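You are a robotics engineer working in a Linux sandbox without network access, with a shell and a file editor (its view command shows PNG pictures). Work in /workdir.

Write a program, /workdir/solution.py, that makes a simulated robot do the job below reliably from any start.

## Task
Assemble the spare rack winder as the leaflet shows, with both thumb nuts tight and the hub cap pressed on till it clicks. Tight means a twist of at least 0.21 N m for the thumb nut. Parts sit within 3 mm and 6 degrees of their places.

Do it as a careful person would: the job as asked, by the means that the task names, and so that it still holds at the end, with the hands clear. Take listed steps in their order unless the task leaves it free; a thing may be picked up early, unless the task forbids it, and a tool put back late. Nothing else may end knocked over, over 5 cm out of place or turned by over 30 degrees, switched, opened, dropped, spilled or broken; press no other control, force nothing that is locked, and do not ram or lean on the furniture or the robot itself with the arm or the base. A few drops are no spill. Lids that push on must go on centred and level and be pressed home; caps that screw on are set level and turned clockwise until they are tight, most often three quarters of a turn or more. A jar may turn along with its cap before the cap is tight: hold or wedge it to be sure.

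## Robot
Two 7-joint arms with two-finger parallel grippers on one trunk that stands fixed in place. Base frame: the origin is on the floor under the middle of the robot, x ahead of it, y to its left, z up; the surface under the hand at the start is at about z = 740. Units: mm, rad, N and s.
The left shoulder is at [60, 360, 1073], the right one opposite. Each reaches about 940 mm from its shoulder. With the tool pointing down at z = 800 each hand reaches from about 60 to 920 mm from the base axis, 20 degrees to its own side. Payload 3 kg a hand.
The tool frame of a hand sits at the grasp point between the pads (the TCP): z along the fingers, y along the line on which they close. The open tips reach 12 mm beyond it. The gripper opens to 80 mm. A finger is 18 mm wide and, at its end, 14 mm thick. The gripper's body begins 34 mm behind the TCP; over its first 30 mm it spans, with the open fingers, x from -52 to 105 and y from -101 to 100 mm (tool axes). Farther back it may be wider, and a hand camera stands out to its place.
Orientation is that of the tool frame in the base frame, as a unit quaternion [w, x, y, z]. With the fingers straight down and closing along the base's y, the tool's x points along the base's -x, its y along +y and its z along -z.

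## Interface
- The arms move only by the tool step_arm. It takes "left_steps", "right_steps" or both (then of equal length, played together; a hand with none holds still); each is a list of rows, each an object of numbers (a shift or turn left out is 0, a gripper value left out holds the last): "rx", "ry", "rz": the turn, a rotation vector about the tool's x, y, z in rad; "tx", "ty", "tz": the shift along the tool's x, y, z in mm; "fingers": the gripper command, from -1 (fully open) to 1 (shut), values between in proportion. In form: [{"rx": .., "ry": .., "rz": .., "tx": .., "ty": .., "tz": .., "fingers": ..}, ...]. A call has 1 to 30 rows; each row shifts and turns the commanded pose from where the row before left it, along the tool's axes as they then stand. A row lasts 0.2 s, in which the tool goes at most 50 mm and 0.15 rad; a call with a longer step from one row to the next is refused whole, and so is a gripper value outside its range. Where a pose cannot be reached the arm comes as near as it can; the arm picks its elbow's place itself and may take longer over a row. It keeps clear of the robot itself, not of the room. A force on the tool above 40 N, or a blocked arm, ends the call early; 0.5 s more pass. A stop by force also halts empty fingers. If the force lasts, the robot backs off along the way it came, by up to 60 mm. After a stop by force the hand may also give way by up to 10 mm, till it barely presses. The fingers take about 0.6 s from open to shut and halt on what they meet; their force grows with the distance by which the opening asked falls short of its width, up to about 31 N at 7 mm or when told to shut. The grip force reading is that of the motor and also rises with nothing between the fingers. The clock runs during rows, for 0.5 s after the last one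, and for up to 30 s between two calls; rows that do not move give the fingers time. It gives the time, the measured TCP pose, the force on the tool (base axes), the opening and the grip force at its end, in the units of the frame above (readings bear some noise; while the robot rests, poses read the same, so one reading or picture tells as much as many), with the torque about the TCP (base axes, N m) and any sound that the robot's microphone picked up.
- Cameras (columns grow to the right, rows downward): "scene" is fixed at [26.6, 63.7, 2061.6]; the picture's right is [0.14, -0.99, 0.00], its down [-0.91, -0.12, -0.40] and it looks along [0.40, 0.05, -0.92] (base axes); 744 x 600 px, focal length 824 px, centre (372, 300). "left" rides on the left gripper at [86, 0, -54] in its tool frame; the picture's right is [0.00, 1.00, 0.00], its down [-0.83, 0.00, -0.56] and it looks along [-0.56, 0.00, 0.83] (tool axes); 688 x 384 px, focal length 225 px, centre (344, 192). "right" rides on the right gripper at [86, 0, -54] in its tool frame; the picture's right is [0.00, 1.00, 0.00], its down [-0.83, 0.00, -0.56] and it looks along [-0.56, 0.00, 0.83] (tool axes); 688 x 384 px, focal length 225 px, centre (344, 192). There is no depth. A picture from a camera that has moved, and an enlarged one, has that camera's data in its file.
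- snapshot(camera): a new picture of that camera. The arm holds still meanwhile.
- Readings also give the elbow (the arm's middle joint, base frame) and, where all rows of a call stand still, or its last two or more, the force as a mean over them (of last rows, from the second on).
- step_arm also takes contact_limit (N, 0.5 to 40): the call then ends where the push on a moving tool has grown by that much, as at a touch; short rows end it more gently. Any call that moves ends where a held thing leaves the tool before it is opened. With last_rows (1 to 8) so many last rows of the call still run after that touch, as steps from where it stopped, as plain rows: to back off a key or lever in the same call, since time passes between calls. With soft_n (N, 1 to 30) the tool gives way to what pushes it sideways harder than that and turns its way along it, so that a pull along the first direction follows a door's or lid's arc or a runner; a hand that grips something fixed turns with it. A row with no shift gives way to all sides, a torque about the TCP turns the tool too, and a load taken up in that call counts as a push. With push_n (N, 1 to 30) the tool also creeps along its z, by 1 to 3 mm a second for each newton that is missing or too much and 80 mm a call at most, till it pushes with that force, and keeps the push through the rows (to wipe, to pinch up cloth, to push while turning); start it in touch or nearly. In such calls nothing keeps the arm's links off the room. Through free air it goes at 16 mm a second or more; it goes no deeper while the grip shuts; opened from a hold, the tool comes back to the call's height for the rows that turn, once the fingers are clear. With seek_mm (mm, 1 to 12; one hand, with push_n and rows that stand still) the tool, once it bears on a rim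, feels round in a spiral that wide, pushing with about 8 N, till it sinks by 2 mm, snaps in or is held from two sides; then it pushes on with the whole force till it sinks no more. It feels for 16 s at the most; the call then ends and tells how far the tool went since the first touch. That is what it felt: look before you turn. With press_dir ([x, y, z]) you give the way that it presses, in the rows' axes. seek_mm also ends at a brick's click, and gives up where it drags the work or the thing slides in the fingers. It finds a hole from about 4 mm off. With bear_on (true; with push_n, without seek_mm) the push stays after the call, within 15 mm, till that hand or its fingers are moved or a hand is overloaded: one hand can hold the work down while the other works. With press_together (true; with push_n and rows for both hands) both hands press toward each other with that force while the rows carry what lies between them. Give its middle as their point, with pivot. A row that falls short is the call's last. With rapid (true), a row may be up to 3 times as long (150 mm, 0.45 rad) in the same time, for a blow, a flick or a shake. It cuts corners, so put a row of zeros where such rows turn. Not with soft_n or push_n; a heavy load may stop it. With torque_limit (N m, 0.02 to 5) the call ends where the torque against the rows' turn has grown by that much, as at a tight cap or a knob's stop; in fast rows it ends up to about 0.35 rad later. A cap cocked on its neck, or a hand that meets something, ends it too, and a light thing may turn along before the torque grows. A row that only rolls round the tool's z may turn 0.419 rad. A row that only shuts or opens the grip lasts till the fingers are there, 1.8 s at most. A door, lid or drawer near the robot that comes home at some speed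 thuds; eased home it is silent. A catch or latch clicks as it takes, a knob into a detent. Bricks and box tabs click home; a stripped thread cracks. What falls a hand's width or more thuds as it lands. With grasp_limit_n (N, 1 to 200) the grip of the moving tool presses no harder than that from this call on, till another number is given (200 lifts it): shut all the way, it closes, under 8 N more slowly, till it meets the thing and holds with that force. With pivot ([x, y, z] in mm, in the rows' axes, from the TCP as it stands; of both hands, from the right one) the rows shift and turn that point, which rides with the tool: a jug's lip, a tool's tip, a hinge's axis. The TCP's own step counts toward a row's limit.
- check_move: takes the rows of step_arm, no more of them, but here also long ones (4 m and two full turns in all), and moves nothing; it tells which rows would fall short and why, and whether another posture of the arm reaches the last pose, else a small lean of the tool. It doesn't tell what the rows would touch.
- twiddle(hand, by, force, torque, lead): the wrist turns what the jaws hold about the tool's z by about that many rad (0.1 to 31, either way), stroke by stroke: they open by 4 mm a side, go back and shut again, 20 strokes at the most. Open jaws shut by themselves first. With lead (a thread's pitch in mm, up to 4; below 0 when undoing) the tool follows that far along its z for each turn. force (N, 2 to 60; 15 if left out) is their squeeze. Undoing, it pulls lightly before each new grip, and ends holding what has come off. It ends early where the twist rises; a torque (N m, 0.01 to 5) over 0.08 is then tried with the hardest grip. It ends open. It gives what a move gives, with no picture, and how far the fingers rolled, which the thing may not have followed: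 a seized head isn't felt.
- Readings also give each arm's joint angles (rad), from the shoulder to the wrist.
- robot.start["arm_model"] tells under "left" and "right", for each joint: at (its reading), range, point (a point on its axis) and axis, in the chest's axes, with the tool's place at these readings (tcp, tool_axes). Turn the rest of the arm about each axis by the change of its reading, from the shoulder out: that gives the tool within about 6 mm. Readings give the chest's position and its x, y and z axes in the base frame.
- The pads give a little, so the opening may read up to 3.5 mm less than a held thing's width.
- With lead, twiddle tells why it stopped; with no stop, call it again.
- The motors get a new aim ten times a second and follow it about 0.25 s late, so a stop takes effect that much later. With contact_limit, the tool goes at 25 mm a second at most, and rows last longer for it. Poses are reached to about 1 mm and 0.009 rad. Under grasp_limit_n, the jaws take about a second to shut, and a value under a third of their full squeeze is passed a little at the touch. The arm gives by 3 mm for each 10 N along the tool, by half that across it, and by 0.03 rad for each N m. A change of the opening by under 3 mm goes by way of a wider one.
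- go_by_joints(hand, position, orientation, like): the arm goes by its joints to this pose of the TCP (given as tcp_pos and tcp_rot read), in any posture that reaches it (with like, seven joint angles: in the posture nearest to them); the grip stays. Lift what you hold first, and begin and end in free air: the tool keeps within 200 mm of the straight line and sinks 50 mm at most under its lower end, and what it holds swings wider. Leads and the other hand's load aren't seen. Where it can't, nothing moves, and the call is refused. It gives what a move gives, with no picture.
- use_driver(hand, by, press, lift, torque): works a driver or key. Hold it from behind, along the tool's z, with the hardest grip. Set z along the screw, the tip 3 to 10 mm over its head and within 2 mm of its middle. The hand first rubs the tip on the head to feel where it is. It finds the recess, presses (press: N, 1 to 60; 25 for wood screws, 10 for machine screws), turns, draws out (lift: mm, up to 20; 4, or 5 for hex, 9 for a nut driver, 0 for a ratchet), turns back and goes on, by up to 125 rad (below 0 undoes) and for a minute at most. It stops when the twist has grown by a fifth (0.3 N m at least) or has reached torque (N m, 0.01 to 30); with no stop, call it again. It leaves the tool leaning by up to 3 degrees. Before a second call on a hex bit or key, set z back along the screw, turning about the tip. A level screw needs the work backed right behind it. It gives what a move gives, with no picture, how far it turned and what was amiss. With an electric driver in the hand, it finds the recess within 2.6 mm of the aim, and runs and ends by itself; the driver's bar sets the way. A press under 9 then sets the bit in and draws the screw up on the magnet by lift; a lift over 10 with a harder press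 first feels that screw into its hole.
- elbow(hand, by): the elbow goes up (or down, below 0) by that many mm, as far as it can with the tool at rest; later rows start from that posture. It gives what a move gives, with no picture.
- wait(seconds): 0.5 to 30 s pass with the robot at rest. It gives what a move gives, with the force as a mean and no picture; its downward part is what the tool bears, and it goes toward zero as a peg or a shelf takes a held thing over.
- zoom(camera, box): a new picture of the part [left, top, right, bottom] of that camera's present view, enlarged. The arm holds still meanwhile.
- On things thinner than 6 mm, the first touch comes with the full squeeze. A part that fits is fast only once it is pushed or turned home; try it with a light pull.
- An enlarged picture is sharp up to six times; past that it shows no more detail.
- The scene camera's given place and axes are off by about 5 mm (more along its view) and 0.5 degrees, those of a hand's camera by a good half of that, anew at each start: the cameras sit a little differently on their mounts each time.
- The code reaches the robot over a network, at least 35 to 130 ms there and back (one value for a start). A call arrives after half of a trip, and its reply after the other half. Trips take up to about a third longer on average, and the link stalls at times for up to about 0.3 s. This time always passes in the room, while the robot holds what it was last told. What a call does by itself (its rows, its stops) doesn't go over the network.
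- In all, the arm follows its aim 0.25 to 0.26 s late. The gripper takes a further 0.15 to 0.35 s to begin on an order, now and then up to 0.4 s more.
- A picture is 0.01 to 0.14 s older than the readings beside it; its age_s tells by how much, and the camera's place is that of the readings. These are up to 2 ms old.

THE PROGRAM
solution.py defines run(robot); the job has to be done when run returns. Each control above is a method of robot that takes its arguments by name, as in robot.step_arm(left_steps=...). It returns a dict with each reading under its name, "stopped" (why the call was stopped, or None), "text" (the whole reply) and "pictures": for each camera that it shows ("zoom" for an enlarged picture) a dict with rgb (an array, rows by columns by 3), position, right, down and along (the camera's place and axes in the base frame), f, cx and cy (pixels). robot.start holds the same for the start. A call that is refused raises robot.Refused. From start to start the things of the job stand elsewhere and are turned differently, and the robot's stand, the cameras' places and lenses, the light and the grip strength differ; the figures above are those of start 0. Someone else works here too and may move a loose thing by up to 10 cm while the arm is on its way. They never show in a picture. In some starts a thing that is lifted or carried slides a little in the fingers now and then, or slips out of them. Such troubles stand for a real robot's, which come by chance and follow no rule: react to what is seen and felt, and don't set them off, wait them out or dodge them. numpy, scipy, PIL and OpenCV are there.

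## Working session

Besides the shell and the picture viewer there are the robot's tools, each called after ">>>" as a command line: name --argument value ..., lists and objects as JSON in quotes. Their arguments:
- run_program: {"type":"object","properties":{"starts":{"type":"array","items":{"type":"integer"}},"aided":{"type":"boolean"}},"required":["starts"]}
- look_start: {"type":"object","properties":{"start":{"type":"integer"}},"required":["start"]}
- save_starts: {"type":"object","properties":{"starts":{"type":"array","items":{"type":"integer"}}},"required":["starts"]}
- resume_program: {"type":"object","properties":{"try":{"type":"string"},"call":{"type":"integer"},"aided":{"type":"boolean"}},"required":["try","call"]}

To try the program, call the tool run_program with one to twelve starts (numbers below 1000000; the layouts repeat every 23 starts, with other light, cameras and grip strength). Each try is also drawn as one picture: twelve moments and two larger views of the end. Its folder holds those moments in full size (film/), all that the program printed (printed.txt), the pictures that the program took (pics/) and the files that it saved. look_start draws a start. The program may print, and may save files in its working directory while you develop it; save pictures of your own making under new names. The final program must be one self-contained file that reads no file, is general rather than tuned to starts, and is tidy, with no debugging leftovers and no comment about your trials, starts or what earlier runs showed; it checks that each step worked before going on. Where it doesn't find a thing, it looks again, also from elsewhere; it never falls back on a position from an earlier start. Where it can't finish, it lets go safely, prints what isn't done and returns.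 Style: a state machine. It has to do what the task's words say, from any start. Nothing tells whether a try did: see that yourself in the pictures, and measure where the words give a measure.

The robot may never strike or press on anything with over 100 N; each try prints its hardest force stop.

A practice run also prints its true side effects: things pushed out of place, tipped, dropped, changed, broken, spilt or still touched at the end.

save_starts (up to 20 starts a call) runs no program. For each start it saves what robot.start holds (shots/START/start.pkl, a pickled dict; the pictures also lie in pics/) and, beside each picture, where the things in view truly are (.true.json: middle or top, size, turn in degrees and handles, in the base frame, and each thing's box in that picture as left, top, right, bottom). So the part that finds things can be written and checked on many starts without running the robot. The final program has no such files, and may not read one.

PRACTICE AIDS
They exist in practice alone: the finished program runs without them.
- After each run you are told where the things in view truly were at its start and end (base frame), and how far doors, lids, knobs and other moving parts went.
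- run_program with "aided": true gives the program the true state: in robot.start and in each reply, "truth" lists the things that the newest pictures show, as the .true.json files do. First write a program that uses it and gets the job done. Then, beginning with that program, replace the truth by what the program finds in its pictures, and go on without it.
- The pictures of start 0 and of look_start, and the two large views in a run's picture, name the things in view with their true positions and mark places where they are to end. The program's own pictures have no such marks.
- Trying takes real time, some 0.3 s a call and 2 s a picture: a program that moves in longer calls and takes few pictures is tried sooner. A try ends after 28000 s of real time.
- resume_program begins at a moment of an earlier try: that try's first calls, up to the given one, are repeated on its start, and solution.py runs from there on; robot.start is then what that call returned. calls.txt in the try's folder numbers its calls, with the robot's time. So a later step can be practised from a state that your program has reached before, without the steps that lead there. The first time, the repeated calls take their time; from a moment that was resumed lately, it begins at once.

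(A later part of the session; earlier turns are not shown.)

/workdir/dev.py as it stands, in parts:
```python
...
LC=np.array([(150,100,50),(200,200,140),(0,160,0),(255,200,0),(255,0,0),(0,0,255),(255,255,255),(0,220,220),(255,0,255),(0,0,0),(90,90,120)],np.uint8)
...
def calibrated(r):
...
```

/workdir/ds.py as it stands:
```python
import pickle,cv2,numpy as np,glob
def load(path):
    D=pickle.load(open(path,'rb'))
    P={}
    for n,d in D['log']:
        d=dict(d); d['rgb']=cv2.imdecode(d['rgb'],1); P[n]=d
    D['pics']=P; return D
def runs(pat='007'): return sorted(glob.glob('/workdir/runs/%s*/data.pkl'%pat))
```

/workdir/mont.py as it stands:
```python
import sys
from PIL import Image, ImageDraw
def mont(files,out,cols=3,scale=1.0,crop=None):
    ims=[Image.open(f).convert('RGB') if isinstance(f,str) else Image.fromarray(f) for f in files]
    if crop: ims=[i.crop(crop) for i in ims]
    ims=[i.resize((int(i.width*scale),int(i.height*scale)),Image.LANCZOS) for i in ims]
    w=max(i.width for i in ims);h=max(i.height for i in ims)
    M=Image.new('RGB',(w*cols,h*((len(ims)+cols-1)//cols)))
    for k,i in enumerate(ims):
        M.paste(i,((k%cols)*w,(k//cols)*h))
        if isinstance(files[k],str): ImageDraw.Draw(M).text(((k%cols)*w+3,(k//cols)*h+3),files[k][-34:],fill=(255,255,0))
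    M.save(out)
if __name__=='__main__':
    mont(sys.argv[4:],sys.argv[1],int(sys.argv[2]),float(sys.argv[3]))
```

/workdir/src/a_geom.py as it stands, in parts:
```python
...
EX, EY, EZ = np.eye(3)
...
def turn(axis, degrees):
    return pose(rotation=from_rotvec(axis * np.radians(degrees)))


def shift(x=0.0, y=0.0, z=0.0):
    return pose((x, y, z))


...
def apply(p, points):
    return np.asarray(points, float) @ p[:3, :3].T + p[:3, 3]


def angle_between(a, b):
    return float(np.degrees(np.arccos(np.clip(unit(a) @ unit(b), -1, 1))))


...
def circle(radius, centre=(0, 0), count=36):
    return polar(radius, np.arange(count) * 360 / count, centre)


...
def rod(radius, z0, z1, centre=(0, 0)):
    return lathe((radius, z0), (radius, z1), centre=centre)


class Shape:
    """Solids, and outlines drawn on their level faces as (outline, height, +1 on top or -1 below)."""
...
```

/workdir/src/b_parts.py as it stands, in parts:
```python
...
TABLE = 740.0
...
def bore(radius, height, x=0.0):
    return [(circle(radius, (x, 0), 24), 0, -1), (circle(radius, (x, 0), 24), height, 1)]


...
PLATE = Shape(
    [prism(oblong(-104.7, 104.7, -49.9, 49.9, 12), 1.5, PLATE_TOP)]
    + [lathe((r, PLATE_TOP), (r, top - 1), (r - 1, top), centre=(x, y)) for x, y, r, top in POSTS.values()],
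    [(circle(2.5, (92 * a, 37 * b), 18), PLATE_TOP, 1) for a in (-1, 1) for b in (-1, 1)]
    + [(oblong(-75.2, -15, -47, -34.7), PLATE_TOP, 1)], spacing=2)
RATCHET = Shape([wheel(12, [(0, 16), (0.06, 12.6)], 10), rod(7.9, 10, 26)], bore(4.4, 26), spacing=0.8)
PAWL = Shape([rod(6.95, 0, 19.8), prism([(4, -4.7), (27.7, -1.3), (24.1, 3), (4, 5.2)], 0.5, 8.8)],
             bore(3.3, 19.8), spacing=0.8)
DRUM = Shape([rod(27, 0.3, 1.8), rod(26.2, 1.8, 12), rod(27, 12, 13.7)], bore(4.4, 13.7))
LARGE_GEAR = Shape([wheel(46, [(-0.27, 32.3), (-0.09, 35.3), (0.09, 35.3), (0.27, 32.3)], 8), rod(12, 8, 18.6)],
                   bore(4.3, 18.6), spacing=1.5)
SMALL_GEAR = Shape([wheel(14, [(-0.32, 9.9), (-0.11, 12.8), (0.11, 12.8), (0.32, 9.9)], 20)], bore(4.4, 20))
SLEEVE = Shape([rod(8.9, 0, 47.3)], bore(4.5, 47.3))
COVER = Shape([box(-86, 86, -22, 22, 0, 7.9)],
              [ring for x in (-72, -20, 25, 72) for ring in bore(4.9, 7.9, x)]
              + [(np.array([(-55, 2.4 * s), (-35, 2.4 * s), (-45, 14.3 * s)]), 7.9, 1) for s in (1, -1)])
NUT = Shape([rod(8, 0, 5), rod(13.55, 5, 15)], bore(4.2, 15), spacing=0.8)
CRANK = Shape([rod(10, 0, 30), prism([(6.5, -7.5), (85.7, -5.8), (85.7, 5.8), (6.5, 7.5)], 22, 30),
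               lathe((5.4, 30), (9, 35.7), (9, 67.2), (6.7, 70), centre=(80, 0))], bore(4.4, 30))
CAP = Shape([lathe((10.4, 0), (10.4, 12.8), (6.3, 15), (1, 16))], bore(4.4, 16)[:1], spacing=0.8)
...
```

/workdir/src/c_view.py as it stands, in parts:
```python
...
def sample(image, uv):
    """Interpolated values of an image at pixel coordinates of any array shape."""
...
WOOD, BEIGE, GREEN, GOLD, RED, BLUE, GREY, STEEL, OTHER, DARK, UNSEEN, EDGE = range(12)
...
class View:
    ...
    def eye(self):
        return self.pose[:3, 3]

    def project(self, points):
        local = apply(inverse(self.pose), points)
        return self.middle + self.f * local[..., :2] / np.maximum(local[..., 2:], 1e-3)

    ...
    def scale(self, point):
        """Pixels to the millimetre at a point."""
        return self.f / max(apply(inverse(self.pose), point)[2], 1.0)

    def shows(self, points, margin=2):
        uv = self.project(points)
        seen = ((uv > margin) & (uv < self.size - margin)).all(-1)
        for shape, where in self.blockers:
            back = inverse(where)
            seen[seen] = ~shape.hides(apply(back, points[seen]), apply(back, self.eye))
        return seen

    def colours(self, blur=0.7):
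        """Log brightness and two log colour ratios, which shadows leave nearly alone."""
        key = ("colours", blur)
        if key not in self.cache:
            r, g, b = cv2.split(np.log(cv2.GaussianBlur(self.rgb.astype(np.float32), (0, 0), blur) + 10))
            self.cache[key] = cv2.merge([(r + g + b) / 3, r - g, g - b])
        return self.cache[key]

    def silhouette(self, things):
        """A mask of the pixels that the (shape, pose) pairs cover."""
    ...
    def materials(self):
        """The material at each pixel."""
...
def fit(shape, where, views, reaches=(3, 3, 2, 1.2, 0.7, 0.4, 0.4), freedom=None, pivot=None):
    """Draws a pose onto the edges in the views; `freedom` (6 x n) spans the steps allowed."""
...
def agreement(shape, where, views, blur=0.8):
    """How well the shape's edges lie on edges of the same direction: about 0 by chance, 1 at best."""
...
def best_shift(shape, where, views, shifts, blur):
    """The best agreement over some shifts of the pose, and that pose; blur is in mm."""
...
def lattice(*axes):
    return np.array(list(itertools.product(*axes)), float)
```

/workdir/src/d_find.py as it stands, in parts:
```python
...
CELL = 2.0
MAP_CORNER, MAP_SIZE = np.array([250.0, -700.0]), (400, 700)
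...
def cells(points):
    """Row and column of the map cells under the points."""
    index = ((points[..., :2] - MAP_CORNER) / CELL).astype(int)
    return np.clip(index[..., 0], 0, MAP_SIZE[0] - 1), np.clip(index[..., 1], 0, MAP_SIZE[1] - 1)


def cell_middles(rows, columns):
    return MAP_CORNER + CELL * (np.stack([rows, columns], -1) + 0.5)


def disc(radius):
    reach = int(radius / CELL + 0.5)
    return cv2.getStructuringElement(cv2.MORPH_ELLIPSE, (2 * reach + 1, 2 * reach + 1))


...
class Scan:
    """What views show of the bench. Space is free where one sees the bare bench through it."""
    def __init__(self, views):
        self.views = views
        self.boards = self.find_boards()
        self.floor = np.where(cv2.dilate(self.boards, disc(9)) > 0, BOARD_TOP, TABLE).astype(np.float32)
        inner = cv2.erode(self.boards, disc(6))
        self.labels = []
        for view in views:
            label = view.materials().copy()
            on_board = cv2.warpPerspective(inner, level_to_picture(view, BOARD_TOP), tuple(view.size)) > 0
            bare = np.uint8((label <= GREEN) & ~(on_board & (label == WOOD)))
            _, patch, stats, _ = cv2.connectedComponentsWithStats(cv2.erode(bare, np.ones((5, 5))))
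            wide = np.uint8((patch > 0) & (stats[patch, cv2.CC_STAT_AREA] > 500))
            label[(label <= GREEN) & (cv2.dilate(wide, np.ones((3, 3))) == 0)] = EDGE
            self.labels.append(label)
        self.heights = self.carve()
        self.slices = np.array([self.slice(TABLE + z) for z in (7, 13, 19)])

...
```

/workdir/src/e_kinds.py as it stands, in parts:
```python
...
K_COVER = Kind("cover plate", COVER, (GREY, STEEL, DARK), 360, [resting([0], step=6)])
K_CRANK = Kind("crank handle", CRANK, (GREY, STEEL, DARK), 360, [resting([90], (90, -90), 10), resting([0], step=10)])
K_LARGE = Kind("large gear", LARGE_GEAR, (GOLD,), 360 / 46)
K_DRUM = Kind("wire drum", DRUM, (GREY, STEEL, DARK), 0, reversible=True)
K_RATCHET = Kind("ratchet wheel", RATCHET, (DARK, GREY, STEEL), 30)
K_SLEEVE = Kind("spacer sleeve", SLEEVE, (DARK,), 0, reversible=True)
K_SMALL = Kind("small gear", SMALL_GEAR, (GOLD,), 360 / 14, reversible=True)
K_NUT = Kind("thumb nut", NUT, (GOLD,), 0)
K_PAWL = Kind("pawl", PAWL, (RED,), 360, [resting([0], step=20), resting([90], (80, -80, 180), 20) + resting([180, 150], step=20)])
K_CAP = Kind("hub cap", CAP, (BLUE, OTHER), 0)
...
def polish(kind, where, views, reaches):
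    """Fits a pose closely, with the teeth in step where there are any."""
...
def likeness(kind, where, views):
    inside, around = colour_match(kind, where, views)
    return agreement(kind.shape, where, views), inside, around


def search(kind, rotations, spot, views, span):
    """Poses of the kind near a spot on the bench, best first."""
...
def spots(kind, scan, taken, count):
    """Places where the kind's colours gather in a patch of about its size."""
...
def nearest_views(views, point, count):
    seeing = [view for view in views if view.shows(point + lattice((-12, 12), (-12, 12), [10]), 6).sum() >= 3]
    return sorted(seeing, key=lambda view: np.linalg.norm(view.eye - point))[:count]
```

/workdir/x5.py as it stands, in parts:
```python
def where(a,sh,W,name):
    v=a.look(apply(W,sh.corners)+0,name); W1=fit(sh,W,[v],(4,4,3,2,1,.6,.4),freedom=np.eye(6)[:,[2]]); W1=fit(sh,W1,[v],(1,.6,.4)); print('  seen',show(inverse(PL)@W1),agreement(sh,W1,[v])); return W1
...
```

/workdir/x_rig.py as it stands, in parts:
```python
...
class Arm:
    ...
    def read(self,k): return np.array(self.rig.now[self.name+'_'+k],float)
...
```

View /workdir/v/m.png

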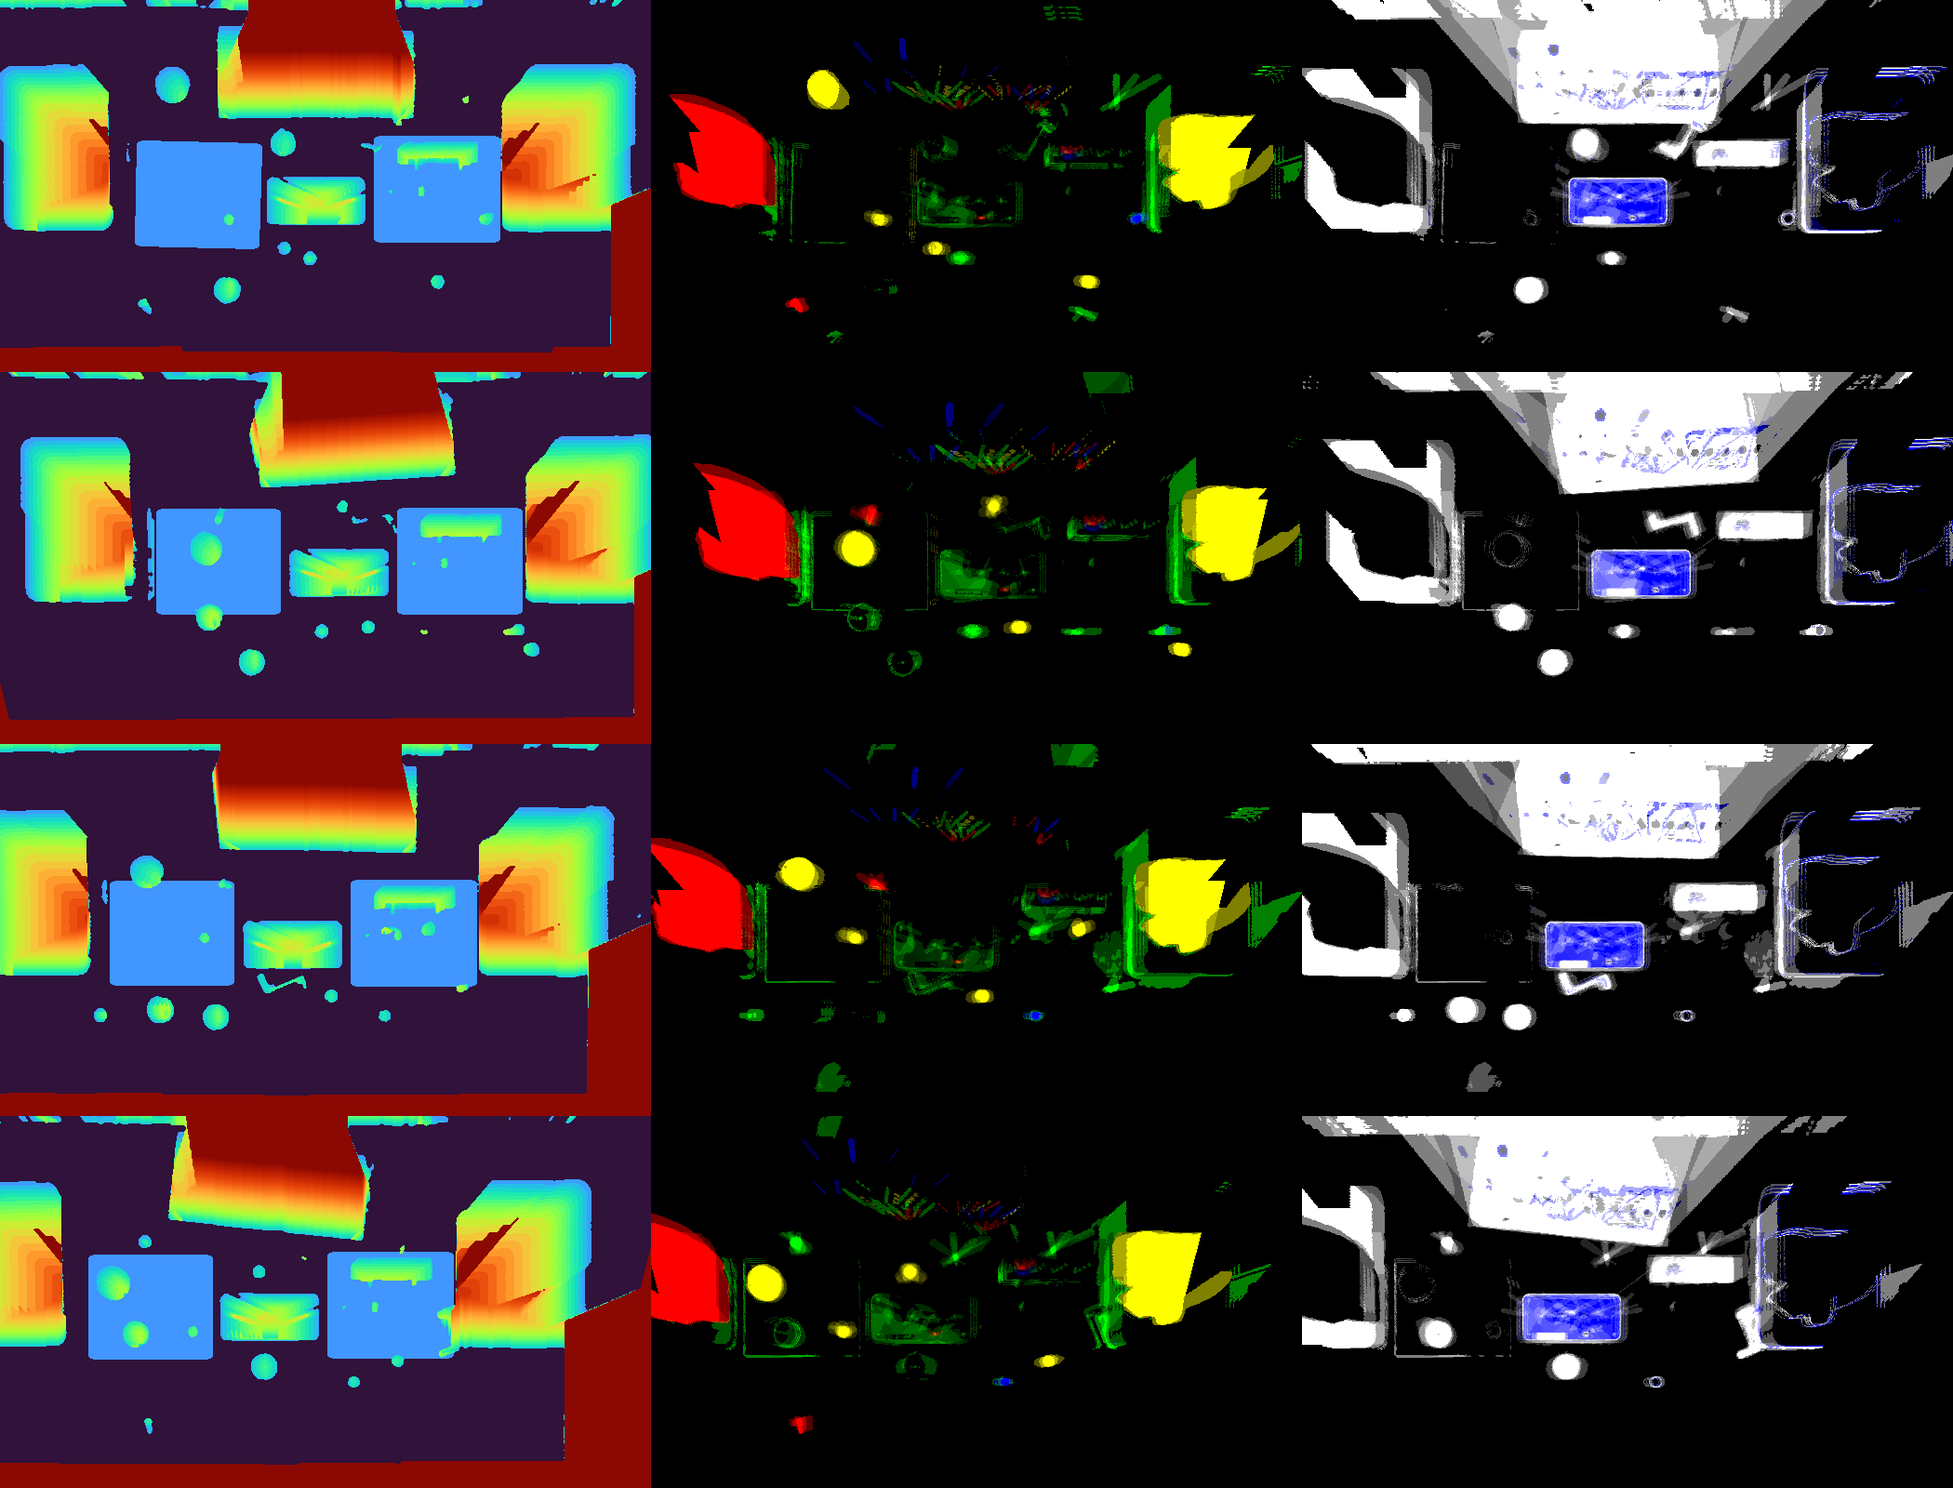

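```bash
cd /workdir; export OMP_NUM_THREADS=1; cat > c6.py <<'EOF'
from dev import *
ims=[]
for i in (0,3,4,7,9,10):
    D,C,V=calibrated(ds.runs()[i]); sv=[v for n,v in V.items() if n.startswith('sv')]
    for t in [t for t in D['truth'] if t['name'] in('spacer sleeve','ratchet wheel')]:
        P=np.array(t['centre']); vs=nearest_views(sv,P,3)
        for v in (vs+vs+vs)[:3]:
            u=v.project(P).astype(int); cr=lambda a:cv2.copyMakeBorder(a,40,40,40,40,0)[u[1]+8:u[1]+72,u[0]+8:u[0]+72]
            ims+=[cr(np.uint8(255*(v.rgb/255)**0.7)),cr(LC[v.materials()])]
        print(i,t['name'],[sample(v.colours(1.2),v.project(P[None]))[0]-v.camera.wood for v in vs])
mont(ims,'v/m.png',18,1.7)
EOF
python3 c6.py
```

```text
0 ratchet wheel [array([-1.23, -0.23, -0.36], dtype=float32), array([-0.55, -0.2 , -0.33], dtype=float32), array([-1.4 , -0.08, -0.14], dtype=float32)]
0 spacer sleeve [array([-1.35, -0.04, -0.08], dtype=float32), array([-1.48, -0.07, -0.19], dtype=float32)]
0 spacer sleeve [array([-1.39, -0.12, -0.18], dtype=float32), array([-1.29, -0.12, -0.22], dtype=float32), array([-1.26, -0.13, -0.22], dtype=float32)]
3 ratchet wheel [array([-1.53, -0.18, -0.3 ], dtype=float32), array([-0.71, -0.19, -0.32], dtype=float32), array([-1.42, -0.06, -0.1 ], dtype=float32)]
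3 spacer sleeve [array([-1.85, -0.16, -0.33], dtype=float32), array([-1.38, -0.1 , -0.18], dtype=float32)]
3 spacer sleeve [array([-0.89, -0.2 , -0.29], dtype=float32), array([-1.3 , -0.05, -0.13], dtype=float32), array([-1.42, -0.11, -0.18], dtype=float32)]
4 ratchet wheel [array([-0.76, -0.14, -0.3 ], dtype=float32), array([-1.41, -0.07, -0.13], dtype=float32)]
4 spacer sleeve [array([-1.73, -0.21, -0.33], dtype=float32), array([-1.31, -0.14, -0.22], dtype=float32)]
4 spacer sleeve [array([-1.79, -0.13, -0.3 ], dtype=float32), array([-1.52, -0.07, -0.06], dtype=float32), array([-1.79, -0.15, -0.28], dtype=float32)]
7 ratchet wheel [array([-1.26, -0.11, -0.23], dtype=float32), array([-1.35, -0.08, -0.15], dtype=float32), array([-1.48, -0.08, -0.14], dtype=float32)]
7 spacer sleeve [array([-1.48, -0.12, -0.2 ], dtype=float32), array([-1.27, -0.13, -0.2 ], dtype=float32), array([-1.67, -0.08, -0.09], dtype=float32)]
7 spacer sleeve [array([-1.55, -0.13, -0.23], dtype=float32), array([-1.3 , -0.16, -0.26], dtype=float32), array([-1.22, -0.15, -0.28], dtype=float32)]
9 ratchet wheel [array([-0.64, -0.11, -0.22], dtype=float32), array([-0.9 , -0.17, -0.28], dtype=float32), array([-1.41, -0.06, -0.11], dtype=float32)]
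9 spacer sleeve [array([-1.04, -0.19, -0.31], dtype=float32), array([-1.53, -0.06, -0.02], dtype=float32), array([-1.32, -0.1 , -0.2 ], dtype=float32)]
9 spacer sleeve [array([-1.34, -0.16, -0.27], dtype=float32), array([-1.28, -0.13, -0.23], dtype=float32)]
10 ratchet wheel [array([-1.98, -0.16, -0.29], dtype=float32), array([-1.59, -0.32, -0.27], dtype=float32), array([-1.63, -0.31, -0.3 ], dtype=float32)]
10 spacer sleeve [array([-0.86, -0.2 , -0.29], dtype=float32), array([-1.34, -0.04, -0.09], dtype=float32), array([-1.27, -0.09, -0.21], dtype=float32)]
10 spacer sleeve [array([-0.99, -0.14, -0.24], dtype=float32), array([-1.41, -0.07, -0.25], dtype=float32)]
```

View /workdir/v/m.png

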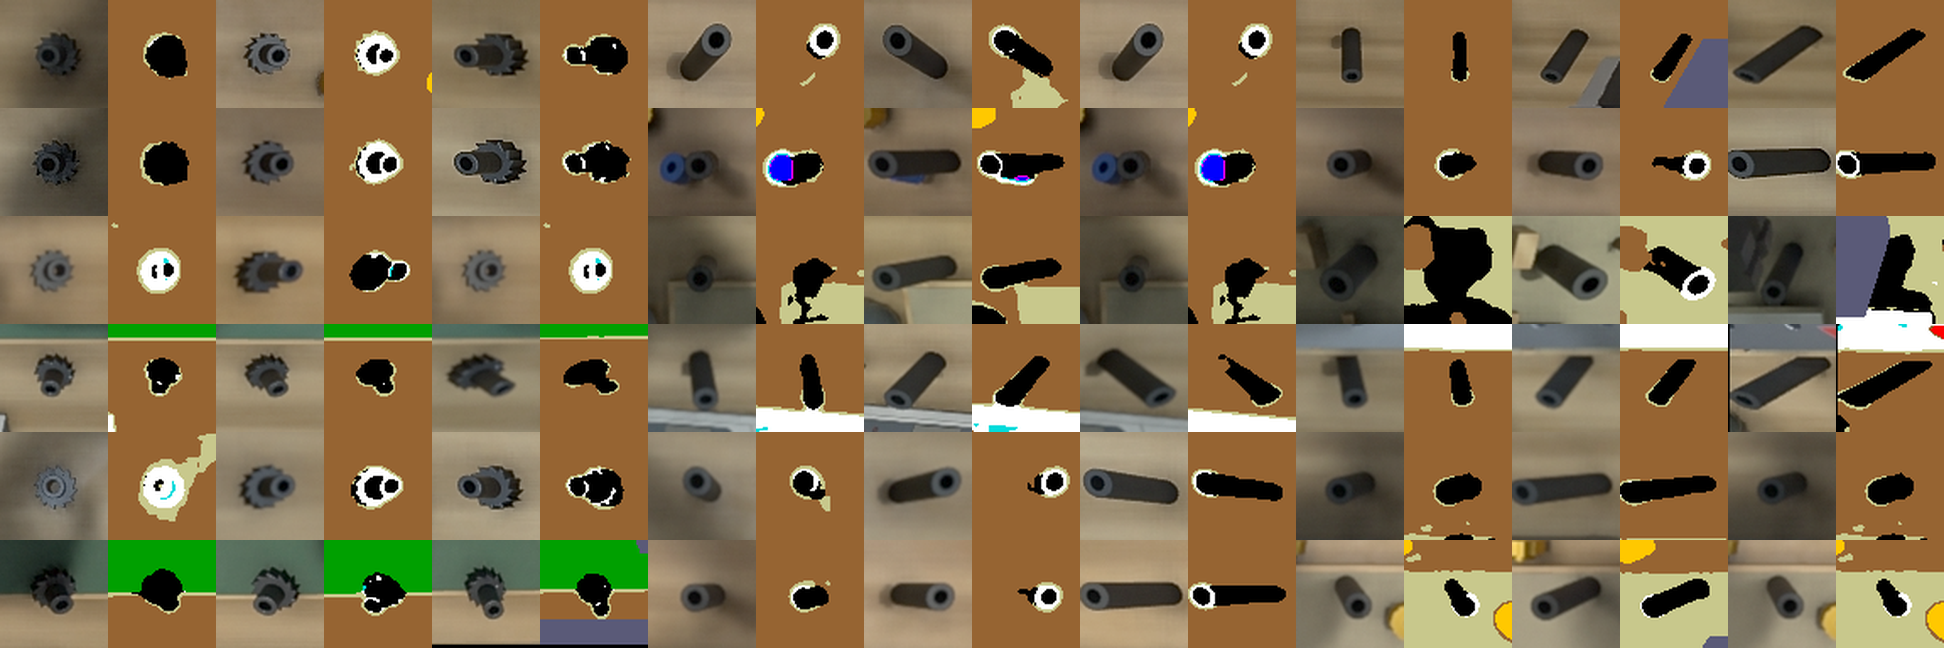

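```bash
cd /workdir; export OMP_NUM_THREADS=1; sed -i 's/(label == BEIGE) \& (light < -1.05)\]/(label <= BEIGE) \& (light < -1.1)]/' src/c_view.py; sed -i 's/SLEEVE, (DARK,)/SLEEVE, (DARK, GREY)/' src/e_kinds.py
cat > c7.py <<'EOF'
from dev import *
KS=[(K_COVER,1),(K_LARGE,1),(K_DRUM,2),(K_CRANK,1),(K_PAWL,1),(K_CAP,1),(K_NUT,2),(K_SMALL,1),(K_RATCHET,1),(K_SLEEVE,2)]
def foot(shape,W,m):
    mask=np.zeros(MAP_SIZE,np.uint8)
    for s in shape.solids:
        r,c=cells(apply(W,s.corners)); cv2.fillConvexPoly(mask,cv2.convexHull(np.int32(np.column_stack([c,r]))),1)
    return cv2.dilate(mask,disc(m))>0
for i in sys.argv[1:]:
    D,C,V=calibrated(ds.runs()[int(i)]); sv=[v for n,v in V.items() if n.startswith('sv')]
    S=Scan(sv); PX,PY=D['plate']; taken=foot(PLATE,shift(PX,PY,740)@turn(EZ,-90),4)|(cv2.erode(S.heights,disc(10))>TABLE+75)
    print('====',i)
    for kind,n in KS:
        t=time.time(); sp,me=spots(kind,S,taken,7); res=[]
        tr=[t_ for t_ in D['truth'] if t_['name']==kind.name]
        for p,m in zip(sp,me):
            vs=nearest_views(sv,p,4)
            if len(vs)<2: continue
            best=None
            for rs in kind.rests:
                for W in search(kind,rs,p,vs[:3],8+kind.shape.radius*0.15)[:2]:
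                    W=polish(kind,W,vs,(4,3,2,2,1.5)); l=likeness(kind,W,vs); sc=l[0]+0.5*(l[1]-l[2])
                    if best is None or sc>best[0]: best=(sc,W,l)
            sc,W,l=best; c=apply(W,kind.shape.centre); e=min([(np.linalg.norm(c-t_['centre']),t_['tilt']) for t_ in tr] or [(999,0)])
            res.append((sc,W,'%s%.2f(m%.2f a%.2f i%.2f o%.2f%s)'%('*' if e[0]<12 else '',sc,m,*l,' e%.0f t%.0f/%d'%(e[0],angle_between(W[:3,2],EZ),e[1]) if e[0]<12 else '')))
        res.sort(key=lambda r:-r[0])
        for r in res[:n]: taken|=foot(kind.shape,r[1],4)
        print(kind.name[:9],'%.1fs'%(time.time()-t),*[r[2] for r in res[:n+1]])
EOF
python3 c7.py 0 1 2 > /tmp/a.txt & python3 c7.py 3 4 5 > /tmp/b.txt; wait; cat /tmp/a.txt /tmp/b.txt
```

```text
==== 0
cover pla 5.8s 0.82(m0.34 a0.47 i0.87 o0.16) 0.61(m0.41 a0.34 i0.91 o0.37)
large gea 5.7s *0.42(m0.50 a0.07 i0.74 o0.02 e10 t1/0) 0.28(m0.28 a0.13 i0.39 o0.11)
wire drum 3.9s *1.31(m0.50 a0.84 i0.95 o0.00 e0 t1/0) *1.25(m0.43 a0.79 i0.92 o0.00 e2 t1/0) 0.50(m0.37 a0.30 i0.47 o0.09)
crank han 9.4s 0.46(m0.41 a0.31 i0.76 o0.45) 0.40(m0.35 a0.28 i0.85 o0.62)
pawl 6.5s *1.18(m0.42 a0.74 i0.90 o0.00 e1 t3/0) 0.47(m0.38 a0.30 i0.86 o0.53)
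hub cap 4.8s *1.31(m0.49 a0.90 i0.81 o0.00 e2 t5/0) 0.53(m0.30 a0.41 i0.78 o0.53)
thumb nut 5.2s *1.30(m0.49 a0.83 i0.94 o0.00 e1 t4/0) *1.19(m0.46 a0.81 i0.77 o0.00 e0 t1/0) 0.92(m0.48 a0.54 i0.77 o0.01)
small gea 7.7s 0.51(m0.13 a0.30 i0.81 o0.40) *0.50(m0.47 a0.19 i0.65 o0.03 e9 t4/0)
ratchet w 8.3s *0.72(m0.47 a0.36 i0.74 o0.01 e0 t0/0) 0.35(m0.41 a0.17 i0.55 o0.20)
spacer sl 2.3s 0.72(m0.39 a0.44 i0.67 o0.12) 0.49(m0.34 a0.31 i0.90 o0.55) 0.40(m0.39 a0.24 i0.92 o0.61)
==== 1
cover pla 4.6s *1.14(m0.36 a0.72 i0.89 o0.04 e1 t1/0) 0.59(m0.40 a0.34 i0.88 o0.38)
large gea 7.1s *0.36(m0.51 a0.01 i0.72 o0.03 e8 t3/16) 0.20(m0.20 a0.14 i0.13 o0.00)
wire drum 3.9s *1.31(m0.49 a0.84 i0.94 o0.01 e1 t1/0) *1.28(m0.47 a0.82 i0.96 o0.03 e1 t18/17) 0.60(m0.40 a0.57 i0.55 o0.49)
crank han 13.4s 0.46(m0.35 a0.35 i0.71 o0.49) 0.44(m0.35 a0.27 i0.77 o0.42)
pawl 8.5s *1.15(m0.34 a0.74 i0.83 o0.00 e1 t1/0) 0.46(m0.41 a0.32 i0.91 o0.63)
hub cap 5.4s *1.20(m0.49 a0.87 i0.66 o0.00 e1 t7/0) 0.48(m0.35 a0.32 i0.77 o0.45)
thumb nut 5.6s *1.28(m0.47 a0.81 i0.93 o0.00 e0 t1/0) *1.19(m0.45 a0.74 i0.90 o0.00 e1 t3/0) 0.89(m0.47 a0.58 i0.62 o0.00)
small gea 7.1s 0.56(m0.13 a0.26 i0.65 o0.05) 0.38(m0.09 a0.30 i0.90 o0.73)
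ratchet w 12.2s *0.67(m0.48 a0.37 i0.79 o0.18 e0 t1/0) 0.42(m0.39 a0.17 i0.60 o0.09)
spacer sl 4.3s 0.58(m0.35 a0.37 i0.48 o0.06) 0.50(m0.34 a0.29 i0.91 o0.50) 0.35(m0.40 a0.23 i0.69 o0.45)
==== 2
cover pla 7.8s *1.08(m0.36 a0.72 i0.93 o0.22 e1 t1/0) 0.51(m0.35 a0.34 i0.86 o0.52)
large gea 8.9s 0.33(m0.50 a0.12 i0.64 o0.20) 0.22(m0.23 a0.15 i0.15 o0.01)
wire drum 5.2s *1.33(m0.47 a0.84 i0.98 o0.00 e1 t2/0) *1.20(m0.49 a0.74 i0.96 o0.04 e0 t3/0) 0.51(m0.45 a0.37 i0.63 o0.35)
crank han 12.1s 0.43(m0.34 a0.25 i0.78 o0.41) 0.35(m0.43 a0.23 i0.68 o0.45)
pawl 5.7s *1.08(m0.40 a0.67 i0.81 o0.00 e1 t6/0) 0.47(m0.38 a0.34 i0.83 o0.59)
hub cap 4.3s *1.25(m0.49 a0.90 i0.71 o0.00 e1 t7/0) 0.49(m0.35 a0.35 i0.71 o0.44)
thumb nut 4.8s *1.26(m0.48 a0.80 i0.90 o0.00 e1 t2/0) *1.25(m0.49 a0.80 i0.91 o0.01 e0 t1/0) 0.95(m0.50 a0.55 i0.81 o0.00)
small gea 4.1s *0.63(m0.50 a0.26 i0.73 o0.00 e2 t2/0) 0.32(m0.39 a0.25 i0.59 o0.44)
ratchet w 10.9s *0.63(m0.47 a0.33 i0.74 o0.14 e1 t1/0) 0.31(m0.36 a0.13 i0.53 o0.15)
spacer sl 3.8s 0.55(m0.34 a0.32 i0.73 o0.27) 0.51(m0.34 a0.30 i0.91 o0.49) 0.42(m0.39 a0.25 i0.92 o0.58)
==== 3
cover pla 5.7s *1.14(m0.36 a0.70 i0.91 o0.04 e1 t1/0) 0.57(m0.42 a0.32 i0.94 o0.43)
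large gea 6.4s *0.41(m0.51 a0.05 i0.79 o0.06 e9 t2/0) 0.24(m0.30 a0.15 i0.18 o0.00)
wire drum 4.1s *1.21(m0.48 a0.82 i0.93 o0.15 e1 t0/0) *1.16(m0.46 a0.77 i0.94 o0.17 e1 t15/14) 0.52(m0.34 a0.34 i0.86 o0.51)
crank han 12.9s 0.51(m0.42 a0.33 i0.79 o0.44) 0.47(m0.35 a0.30 i0.80 o0.45)
pawl 6.2s *1.10(m0.41 a0.70 i0.80 o0.00 e1 t2/0) 0.49(m0.43 a0.33 i0.87 o0.55)
hub cap 2.8s 0.51(m0.32 a0.38 i0.79 o0.53) 0.50(m0.33 a0.40 i0.75 o0.53)
thumb nut 3.0s *1.30(m0.48 a0.84 i0.93 o0.00 e0 t2/0) *1.28(m0.50 a0.83 i0.92 o0.01 e0 t1/0) 0.90(m0.48 a0.50 i0.79 o0.00)
small gea 4.1s *0.60(m0.48 a0.24 i0.73 o0.00 e4 t27/0) 0.47(m0.07 a0.23 i0.66 o0.19)
ratchet w 13.2s *0.76(m0.49 a0.38 i0.79 o0.01 e0 t0/0) 0.48(m0.35 a0.24 i0.56 o0.08)
spacer sl 4.1s 0.58(m0.34 a0.33 i0.62 o0.12) 0.47(m0.33 a0.26 i0.90 o0.48) 0.45(m0.39 a0.29 i0.43 o0.11)
==== 4
cover pla 4.0s 0.65(m0.39 a0.36 i0.91 o0.33) 0.47(m0.41 a0.41 i0.59 o0.45)
large gea 6.3s *0.44(m0.51 a0.07 i0.75 o0.02 e3 t1/10) 0.21(m0.27 a0.12 i0.19 o0.00)
wire drum 4.8s *1.34(m0.50 a0.86 i0.94 o0.00 e1 t1/0) *1.32(m0.48 a0.84 i0.96 o0.00 e1 t1/0) 0.55(m0.37 a0.27 i0.85 o0.29)
crank han 8.8s 0.32(m0.41 a0.32 i0.48 o0.48) 0.32(m0.34 a0.21 i0.91 o0.70)
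pawl 8.7s *1.04(m0.39 a0.65 i0.79 o0.00 e0 t6/0) 0.46(m0.39 a0.32 i0.92 o0.64)
hub cap 5.0s *1.19(m0.48 a0.88 i0.63 o0.00 e2 t4/0) 0.48(m0.35 a0.31 i0.79 o0.46)
thumb nut 4.7s *1.26(m0.50 a0.82 i0.88 o0.00 e1 t1/0) *1.23(m0.49 a0.79 i0.88 o0.00 e1 t5/0) 0.98(m0.48 a0.57 i0.82 o0.00)
small gea 7.5s *0.57(m0.48 a0.18 i0.81 o0.02 e3 t92/0) 0.39(m0.11 a0.33 i0.53 o0.40)
ratchet w 11.2s *0.67(m0.48 a0.34 i0.67 o0.00 e1 t1/0) 0.38(m0.42 a0.16 i0.86 o0.40)
spacer sl 4.5s 0.56(m0.36 a0.39 i0.83 o0.50) 0.49(m0.35 a0.32 i0.93 o0.59) 0.43(m0.43 a0.33 i0.78 o0.57)
==== 5
cover pla 8.5s *1.14(m0.37 a0.69 i0.90 o0.00 e1 t2/0) 0.59(m0.36 a0.34 i0.89 o0.38)
large gea 8.1s *0.34(m0.52 a0.02 i0.79 o0.15 e7 t4/0) 0.25(m0.27 a0.17 i0.16 o0.00)
wire drum 5.2s *1.32(m0.47 a0.83 i0.99 o0.00 e2 t1/0) *1.24(m0.44 a0.78 i0.94 o0.02 e1 t0/0) 0.52(m0.35 a0.37 i0.86 o0.55)
crank han 12.0s 0.48(m0.36 a0.30 i0.79 o0.44) 0.47(m0.36 a0.31 i0.73 o0.41)
pawl 5.4s *1.10(m0.39 a0.68 i0.85 o0.00 e1 t8/0) 0.45(m0.39 a0.30 i0.84 o0.54)
hub cap 4.2s *1.10(m0.46 a0.82 i0.56 o0.00 e1 t3/0) 0.55(m0.31 a0.47 i0.41 o0.24)
thumb nut 5.7s *1.25(m0.50 a0.82 i0.87 o0.00 e1 t8/0) *1.23(m0.46 a0.83 i0.80 o0.00 e1 t2/0) 0.96(m0.49 a0.53 i0.87 o0.00)
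small gea 6.3s *0.73(m0.49 a0.33 i0.80 o0.00 e0 t2/0) 0.35(m0.12 a0.19 i0.81 o0.48)
ratchet w 11.7s *0.57(m0.45 a0.27 i0.59 o0.00 e1 t2/0) 0.40(m0.42 a0.15 i0.63 o0.14)
spacer sl 3.7s *1.16(m0.37 a0.79 i0.79 o0.03 e1 t90/90) 0.81(m0.33 a0.53 i0.67 o0.09) 0.51(m0.34 a0.30 i0.91 o0.50)
```

```bash
cd /workdir; export OMP_NUM_THREADS=1; python3 - <<'EOF'
s=open('src/d_find.py').read()
s=s.replace('''        self.slices = np.array''','''        raised = np.uint8(self.heights > self.floor + 3)
        wide = cv2.morphologyEx(raised, cv2.MORPH_OPEN, np.ones((int(84 / CELL) | 1,) * 2))
        self.furniture = (cv2.dilate(wide, disc(8)) & cv2.dilate(raised, disc(2))) > 0
        self.slices = np.array''')
s+='''

def footprint(shape, where, margin=0):
    mask = np.zeros(MAP_SIZE, np.uint8)
    for solid in shape.solids:
        cv2.fillConvexPoly(mask, cv2.convexHull(np.int32(np.column_stack(cells(apply(where, solid.corners))[::-1]))), 1)
    return cv2.dilate(mask, disc(margin)) > 0
'''
open('src/d_find.py','w').write(s)
EOF
cat > src/e_kinds.py <<'EOF'
# --------------------------------------------------------------------------
# Recognition
# --------------------------------------------------------------------------

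def resting(tilts, sides=(0,), step=30):
    """Rotations of a part that leans by the tilts toward some sides of its own, at all headings."""
    return [turn(EZ, yaw) @ turn(EY, tilt) @ turn(EZ, -side)
            for tilt in tilts for side in sides for yaw in np.arange(0, 360, step)]


class Kind:
    """A sort of part: its shape and colours, and groups of ways it may lie, likeliest first.

    A toothed part also has a plain shape, for pictures too coarse to show its teeth.
    """

    def __init__(self, name, shape, colours, rests=None, reversible=False, teeth=0, plain=None):
        self.name, self.shape, self.colours = name, shape, colours
        self.round, self.reversible = rests is None, reversible
        self.teeth, self.plain = teeth, plain or shape
        overturned = [] if reversible else resting((120, 150)) + [turn(EY, 180)]
        self.rests = rests or [[np.eye(4)], resting((25, 55, 90)) + overturned]


METAL = (GREY, STEEL, DARK)
K_PLATE = Kind("wall plate", PLATE, METAL, [resting([0], step=6)])
K_COVER = Kind("cover plate", COVER, METAL, [resting([0], step=6)])
K_CRANK = Kind("crank handle", CRANK, METAL, [resting([90], (90, -90), 10), resting([0], step=10)])
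K_LARGE = Kind("large gear", LARGE_GEAR, (GOLD,), teeth=46, plain=Shape([rod(34.3, 0, 8), rod(12, 8, 18.6)], bore(4.3, 18.6)))
K_DRUM = Kind("wire drum", DRUM, METAL, reversible=True)
K_RATCHET = Kind("ratchet wheel", RATCHET, METAL, teeth=12, plain=Shape([rod(14.7, 0, 10), rod(7.9, 10, 26)], bore(4.4, 26)))
K_SLEEVE = Kind("spacer sleeve", SLEEVE, (DARK, GREY), reversible=True)
K_SMALL = Kind("small gear", SMALL_GEAR, (GOLD,), reversible=True, teeth=14, plain=Shape([rod(12.2, 0, 20)], bore(4.4, 20)))
K_NUT = Kind("thumb nut", NUT, (GOLD,))
K_PAWL = Kind("pawl", PAWL, (RED,), [resting([0], step=20), resting([90], (80, -80, 180), 20) + resting([180, 150], step=20)])
K_CAP = Kind("hub cap", CAP, (BLUE, OTHER))


def colour_match(kind, where, views):
    """The shares of the kind's colours inside its silhouette and in a band round it."""
    counts = np.zeros((2, 2))
    for view in views:
        label, mask = view.materials(), view.silhouette([(kind.plain, where)])
        x, y, w, h = cv2.boundingRect(mask)
        band = int(np.clip(4 * view.scale(where[:3, 3]), 4, 24))
        crop = np.s_[max(y - band, 0):y + h + band, max(x - band, 0):x + w + band]
        label, mask = label[crop], mask[crop]
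        near, far = (cv2.dilate(mask, np.ones((2 * r + 1,) * 2)) for r in (band // 3, band))
        for row, part in zip(counts, (mask > 0, far > near)):
            row += np.isin(label[part], kind.colours).sum(), (label[part] != UNSEEN).sum()
    return counts[:, 0] / (counts[:, 1] + 20)


def likeness(kind, where, views):
    inside, around = colour_match(kind, where, views)
    return agreement(kind.plain, where, views), inside, around


def search(kind, rotations, spot, views, span):
    """Poses of the kind near a spot on the bench, best first."""
    across = np.linspace(-span, span, 9)
    shifts = lattice(across, across, (-9, -4.5, 0, 4.5, 9))
    found = []
    for rotation in rotations:
        centre = apply(rotation, kind.shape.centre)
        start = shift(*(spot[:2] - centre[:2]), spot[2] - apply(rotation, kind.shape.corners)[:, 2].min()) @ rotation
        found.append(best_shift(kind.plain, start, views, shifts[shifts[:, 2] + spot[2] >= TABLE], span / 7))
    return [where for _, where in sorted(found, key=lambda entry: -entry[0])]


def spots(kind, scan, taken):
    """Places where the kind's colours gather: the middles of fitting patches, then the densest points."""
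    share = scan.share(kind.colours) * ~taken
    length = np.ptp(kind.shape.corners, axis=0).max()
    patches = cv2.findContours(cv2.morphologyEx(np.uint8(share > 0.6), cv2.MORPH_CLOSE, disc(4)),
                               cv2.RETR_EXTERNAL, cv2.CHAIN_APPROX_SIMPLE)[0]
    boxes = [cv2.minAreaRect(patch) for patch in patches]
    places = [middle[::-1] for middle, size, _ in boxes if length > 60 and 0.8 < CELL * max(size) / length < 1.45]
    blur = min(np.ptp(kind.shape.corners, axis=0)[:2].min() * 0.3, 20) / CELL
    density = cv2.GaussianBlur(share ** 2, (0, 0), blur)
    peaks = np.argwhere((density == ndimage.maximum_filter(density, int(5 * blur) | 1)) & (density > 0.25))
    places += sorted(peaks, key=lambda peak: -density[tuple(peak)])
    found = []
    for row, column in np.int32(places):
        spot = np.append(cell_middles(row, column), scan.floor[row, column])
        if all(np.linalg.norm(spot - other) > length / 4 for other in found):
            found.append(spot)
    return found[:8]


def nearest_views(views, point, count):
    seeing = [view for view in views if view.shows(point + lattice((-12, 12), (-12, 12), [10]), 6).sum() >= 3]
    return sorted(seeing, key=lambda view: np.linalg.norm(view.eye - point))[:count]
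EOF
cat > c7.py <<'EOF'
from dev import *
KS=[(K_COVER,1),(K_LARGE,1),(K_DRUM,2),(K_CRANK,1),(K_PAWL,1),(K_CAP,1),(K_NUT,2),(K_SMALL,1),(K_RATCHET,1),(K_SLEEVE,2)]
for i in sys.argv[1:]:
    D,C,V=calibrated(ds.runs()[int(i)]); sv=[v for n,v in V.items() if n.startswith('sv')]
    S=Scan(sv); PX,PY=D['plate']; taken=footprint(PLATE,shift(PX,PY,740)@turn(EZ,-90),4)|S.furniture
    out=[]; t=time.time()
    for kind,n in KS:
        sp=spots(kind,S,taken); res=[]
        tr=[t_ for t_ in D['truth'] if t_['name']==kind.name]
        for k,p in enumerate(sp):
            vs=nearest_views(sv,p,4)
            if len(vs)<2: continue
            best=None
            for rs in kind.rests:
                for W in search(kind,rs,p,vs[:3],8+kind.shape.radius*0.1)[:2]:
                    W=fit(kind.plain,W,vs,(4,4,3,2,2,1.5)); l=likeness(kind,W,vs); sc=l[0]+0.5*(l[1]-l[2])
                    if best is None or sc>best[0]: best=(sc,W,l)
                if best[0]>1.1: break
            sc,W,l=best; c=apply(W,kind.shape.centre); e=min([(np.linalg.norm(c-t_['centre']),t_['tilt']) for t_ in tr] or [(999,0)])
            dt=abs(angle_between(W[:3,2],EZ)-e[1])
            res.append((sc,W,'%s%.2f%s'%('*' if e[0]<12 else '',sc,('#%d'%k if k>=n else '')+('(e%.0f t%.0f/%d)'%(e[0],angle_between(W[:3,2],EZ),e[1]) if e[0]>3 or dt>10 else '') if e[0]<12 else '')))
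        res.sort(key=lambda r:-r[0])
        for r in res[:n]:
            if r[0]>0.7: taken|=footprint(kind.shape,r[1],5)
        out.append(' '.join([kind.name.split()[-1 if 'gear' not in kind.name else 0][:5],*[r[2] for r in res[:n+1]]]))
    print(i,'%.0fs'%(time.time()-t),' | '.join(out))
EOF
python3 c7.py 0 1 2 3 4 5 > /tmp/a.txt & python3 c7.py 6 7 8 9 10 11 > /tmp/b.txt; wait; cat /tmp/a.txt /tmp/b.txt
```

```text
0 43s plate *1.12#1 0.47 | large *1.10 0.38 | drum *1.31#6 *1.25#5 0.53 | handl 0.31 0.29 | pawl *1.18 0.39 | cap *1.30 | nut *1.30 *1.20 0.92 | small *0.98 0.58 | wheel 0.42 0.40 | sleev 0.38 0.38 0.37
1 47s plate *1.15#1 0.49 | large *1.14 0.37 | drum *1.31#5 *1.28#4 0.55 | handl *0.75(e4 t90/92) 0.37 | pawl *1.15 0.51 | cap *1.20 0.47 | nut *1.28 *1.19 0.88 | small *0.86 | wheel 0.38 0.36 | sleev 0.41 0.40 0.32
2 39s plate *1.08 0.57 | large *1.09(e11 t175/0) 0.41 | drum *1.33#4 *1.20#5 0.54 | handl 0.41 0.24 | pawl *1.07 0.38 | cap *1.25 0.47 | nut *1.26 *1.25 0.96 | small *0.94 | wheel 0.35 0.34 | sleev 0.23 0.22 0.22
3 55s plate *1.14#2 0.40 | large *1.06 0.38 | drum *1.21#4 *1.15#3 0.42 | handl *0.84 0.32 | pawl *1.10 0.36 | cap *0.70(e12 t14/146) | nut *1.31 *1.28 0.90 | small *0.94 | wheel *1.01#5 0.34 | sleev 0.37 0.36 0.32
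4 48s plate *1.10#2 0.58 | large *0.94 0.38 | drum *1.34#5 *1.32#4 0.52 | handl *0.98#5 0.48 | pawl *1.05 0.21 | cap *1.18 0.45 | nut *1.26 *1.23 0.99 | small *1.04 | wheel 0.40 0.32 | sleev 0.36 0.26 0.25
5 48s plate *1.14#2 0.38 | large *0.95 0.31 | drum *1.32 *1.25 0.56 | handl *0.99#3 0.56 | pawl *1.11 0.48 | cap *1.09 0.40 | nut *1.25 *1.23#2 0.96 | small *0.97 | wheel *0.92#1 0.50 | sleev *1.21#7 *1.17#3 0.43
6 52s plate *1.13#1 0.57 | large *1.14 0.42 | drum *1.27 *1.26 0.47 | handl *0.96#3 0.52 | pawl *1.12 0.35 | cap *1.21 0.42 | nut *1.26 *1.26 0.92 | small *0.93 0.43 | wheel *1.01 0.60 | sleev *1.20#4 0.51 0.48
7 46s plate *1.14 0.42 | large *1.07(e10 t176/0) 0.40 | drum *1.34#3 *1.29#4 0.52 | handl 0.50 0.43 | pawl *1.14 0.38 | cap *1.18(e1 t12/0) 0.38 | nut *1.24 *1.07(e2 t60/46) 1.06 | small *0.99(e1 t10/0) | wheel *0.94#7 0.46 | sleev 0.29 0.28 0.27
8 44s plate *1.16 0.60 | large *1.09 0.32 | drum *1.33 *1.31 0.61 | handl *1.00#1 0.55 | pawl *1.12 0.45 | cap *1.21 0.45 | nut *1.27 *1.23 0.92 | small *0.94 | wheel *0.99 0.51 | sleev *1.22#5 *1.20 0.50
9 55s plate *1.04#2 0.38 | large *1.07 0.34 | drum *1.32#3 *1.25#4 0.50 | handl 0.54 0.49 | pawl *1.14 0.41 | cap *0.96#1(e4 t17/88) 0.46 | nut *1.28 *1.28 0.94 | small *1.01 | wheel 0.30 0.28 | sleev 0.35 0.35 0.28
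10 53s plate *1.15 0.57 | large *1.01 0.44 | drum *1.34 *1.32 0.45 | handl *0.96#1 0.38 | pawl *1.05 0.42 | cap *1.22 0.38 | nut *1.29 0.95 *0.85#2 | small 0.85 | wheel *0.90#1 0.68 | sleev *1.18#5 0.53 0.47
11 46s plate *1.12#1 0.31 | large *1.01 0.38 | drum *1.33#5 *1.32#4 0.53 | handl 0.54 0.39 | pawl *1.07 0.43 | cap *1.16(e0 t12/0) | nut *1.28 *1.28 0.83 | small *0.88 | wheel 0.67 0.41 | sleev 0.33 0.31 0.28
```

```bash
cd /workdir; export OMP_NUM_THREADS=1; cat > c4.py <<'EOF'
from dev import *
ims=[]
for i in sys.argv[1:]:
    D,C,V=calibrated(ds.runs()[int(i)]); t=time.time()
    S=Scan([v for n,v in V.items() if n.startswith('sv')]); PX,PY=D['plate']; taken=footprint(PLATE,shift(PX,PY,740)@turn(EZ,-90),4)|S.furniture
    im=cv2.applyColorMap(np.uint8(np.clip(np.sqrt((S.heights-740)/240),0,1)*255),cv2.COLORMAP_TURBO)[...,::-1]
    ims.append(im[::-1,::-1])
    a=np.uint8(255*np.dstack([S.share(METAL)*~taken]*2+[S.share(METAL)*0.6+0.4*taken])).copy()
    for p in spots(K_SLEEVE,S,taken): cv2.circle(a,[int(x) for x in cells(p)[::-1]],8,(255,0,0),1)
    ims.append(a[::-1,::-1])
mont(ims,'v/m.png',2,1.1)
EOF
python3 c4.py 0 7 9
```

```text
(no output)
```

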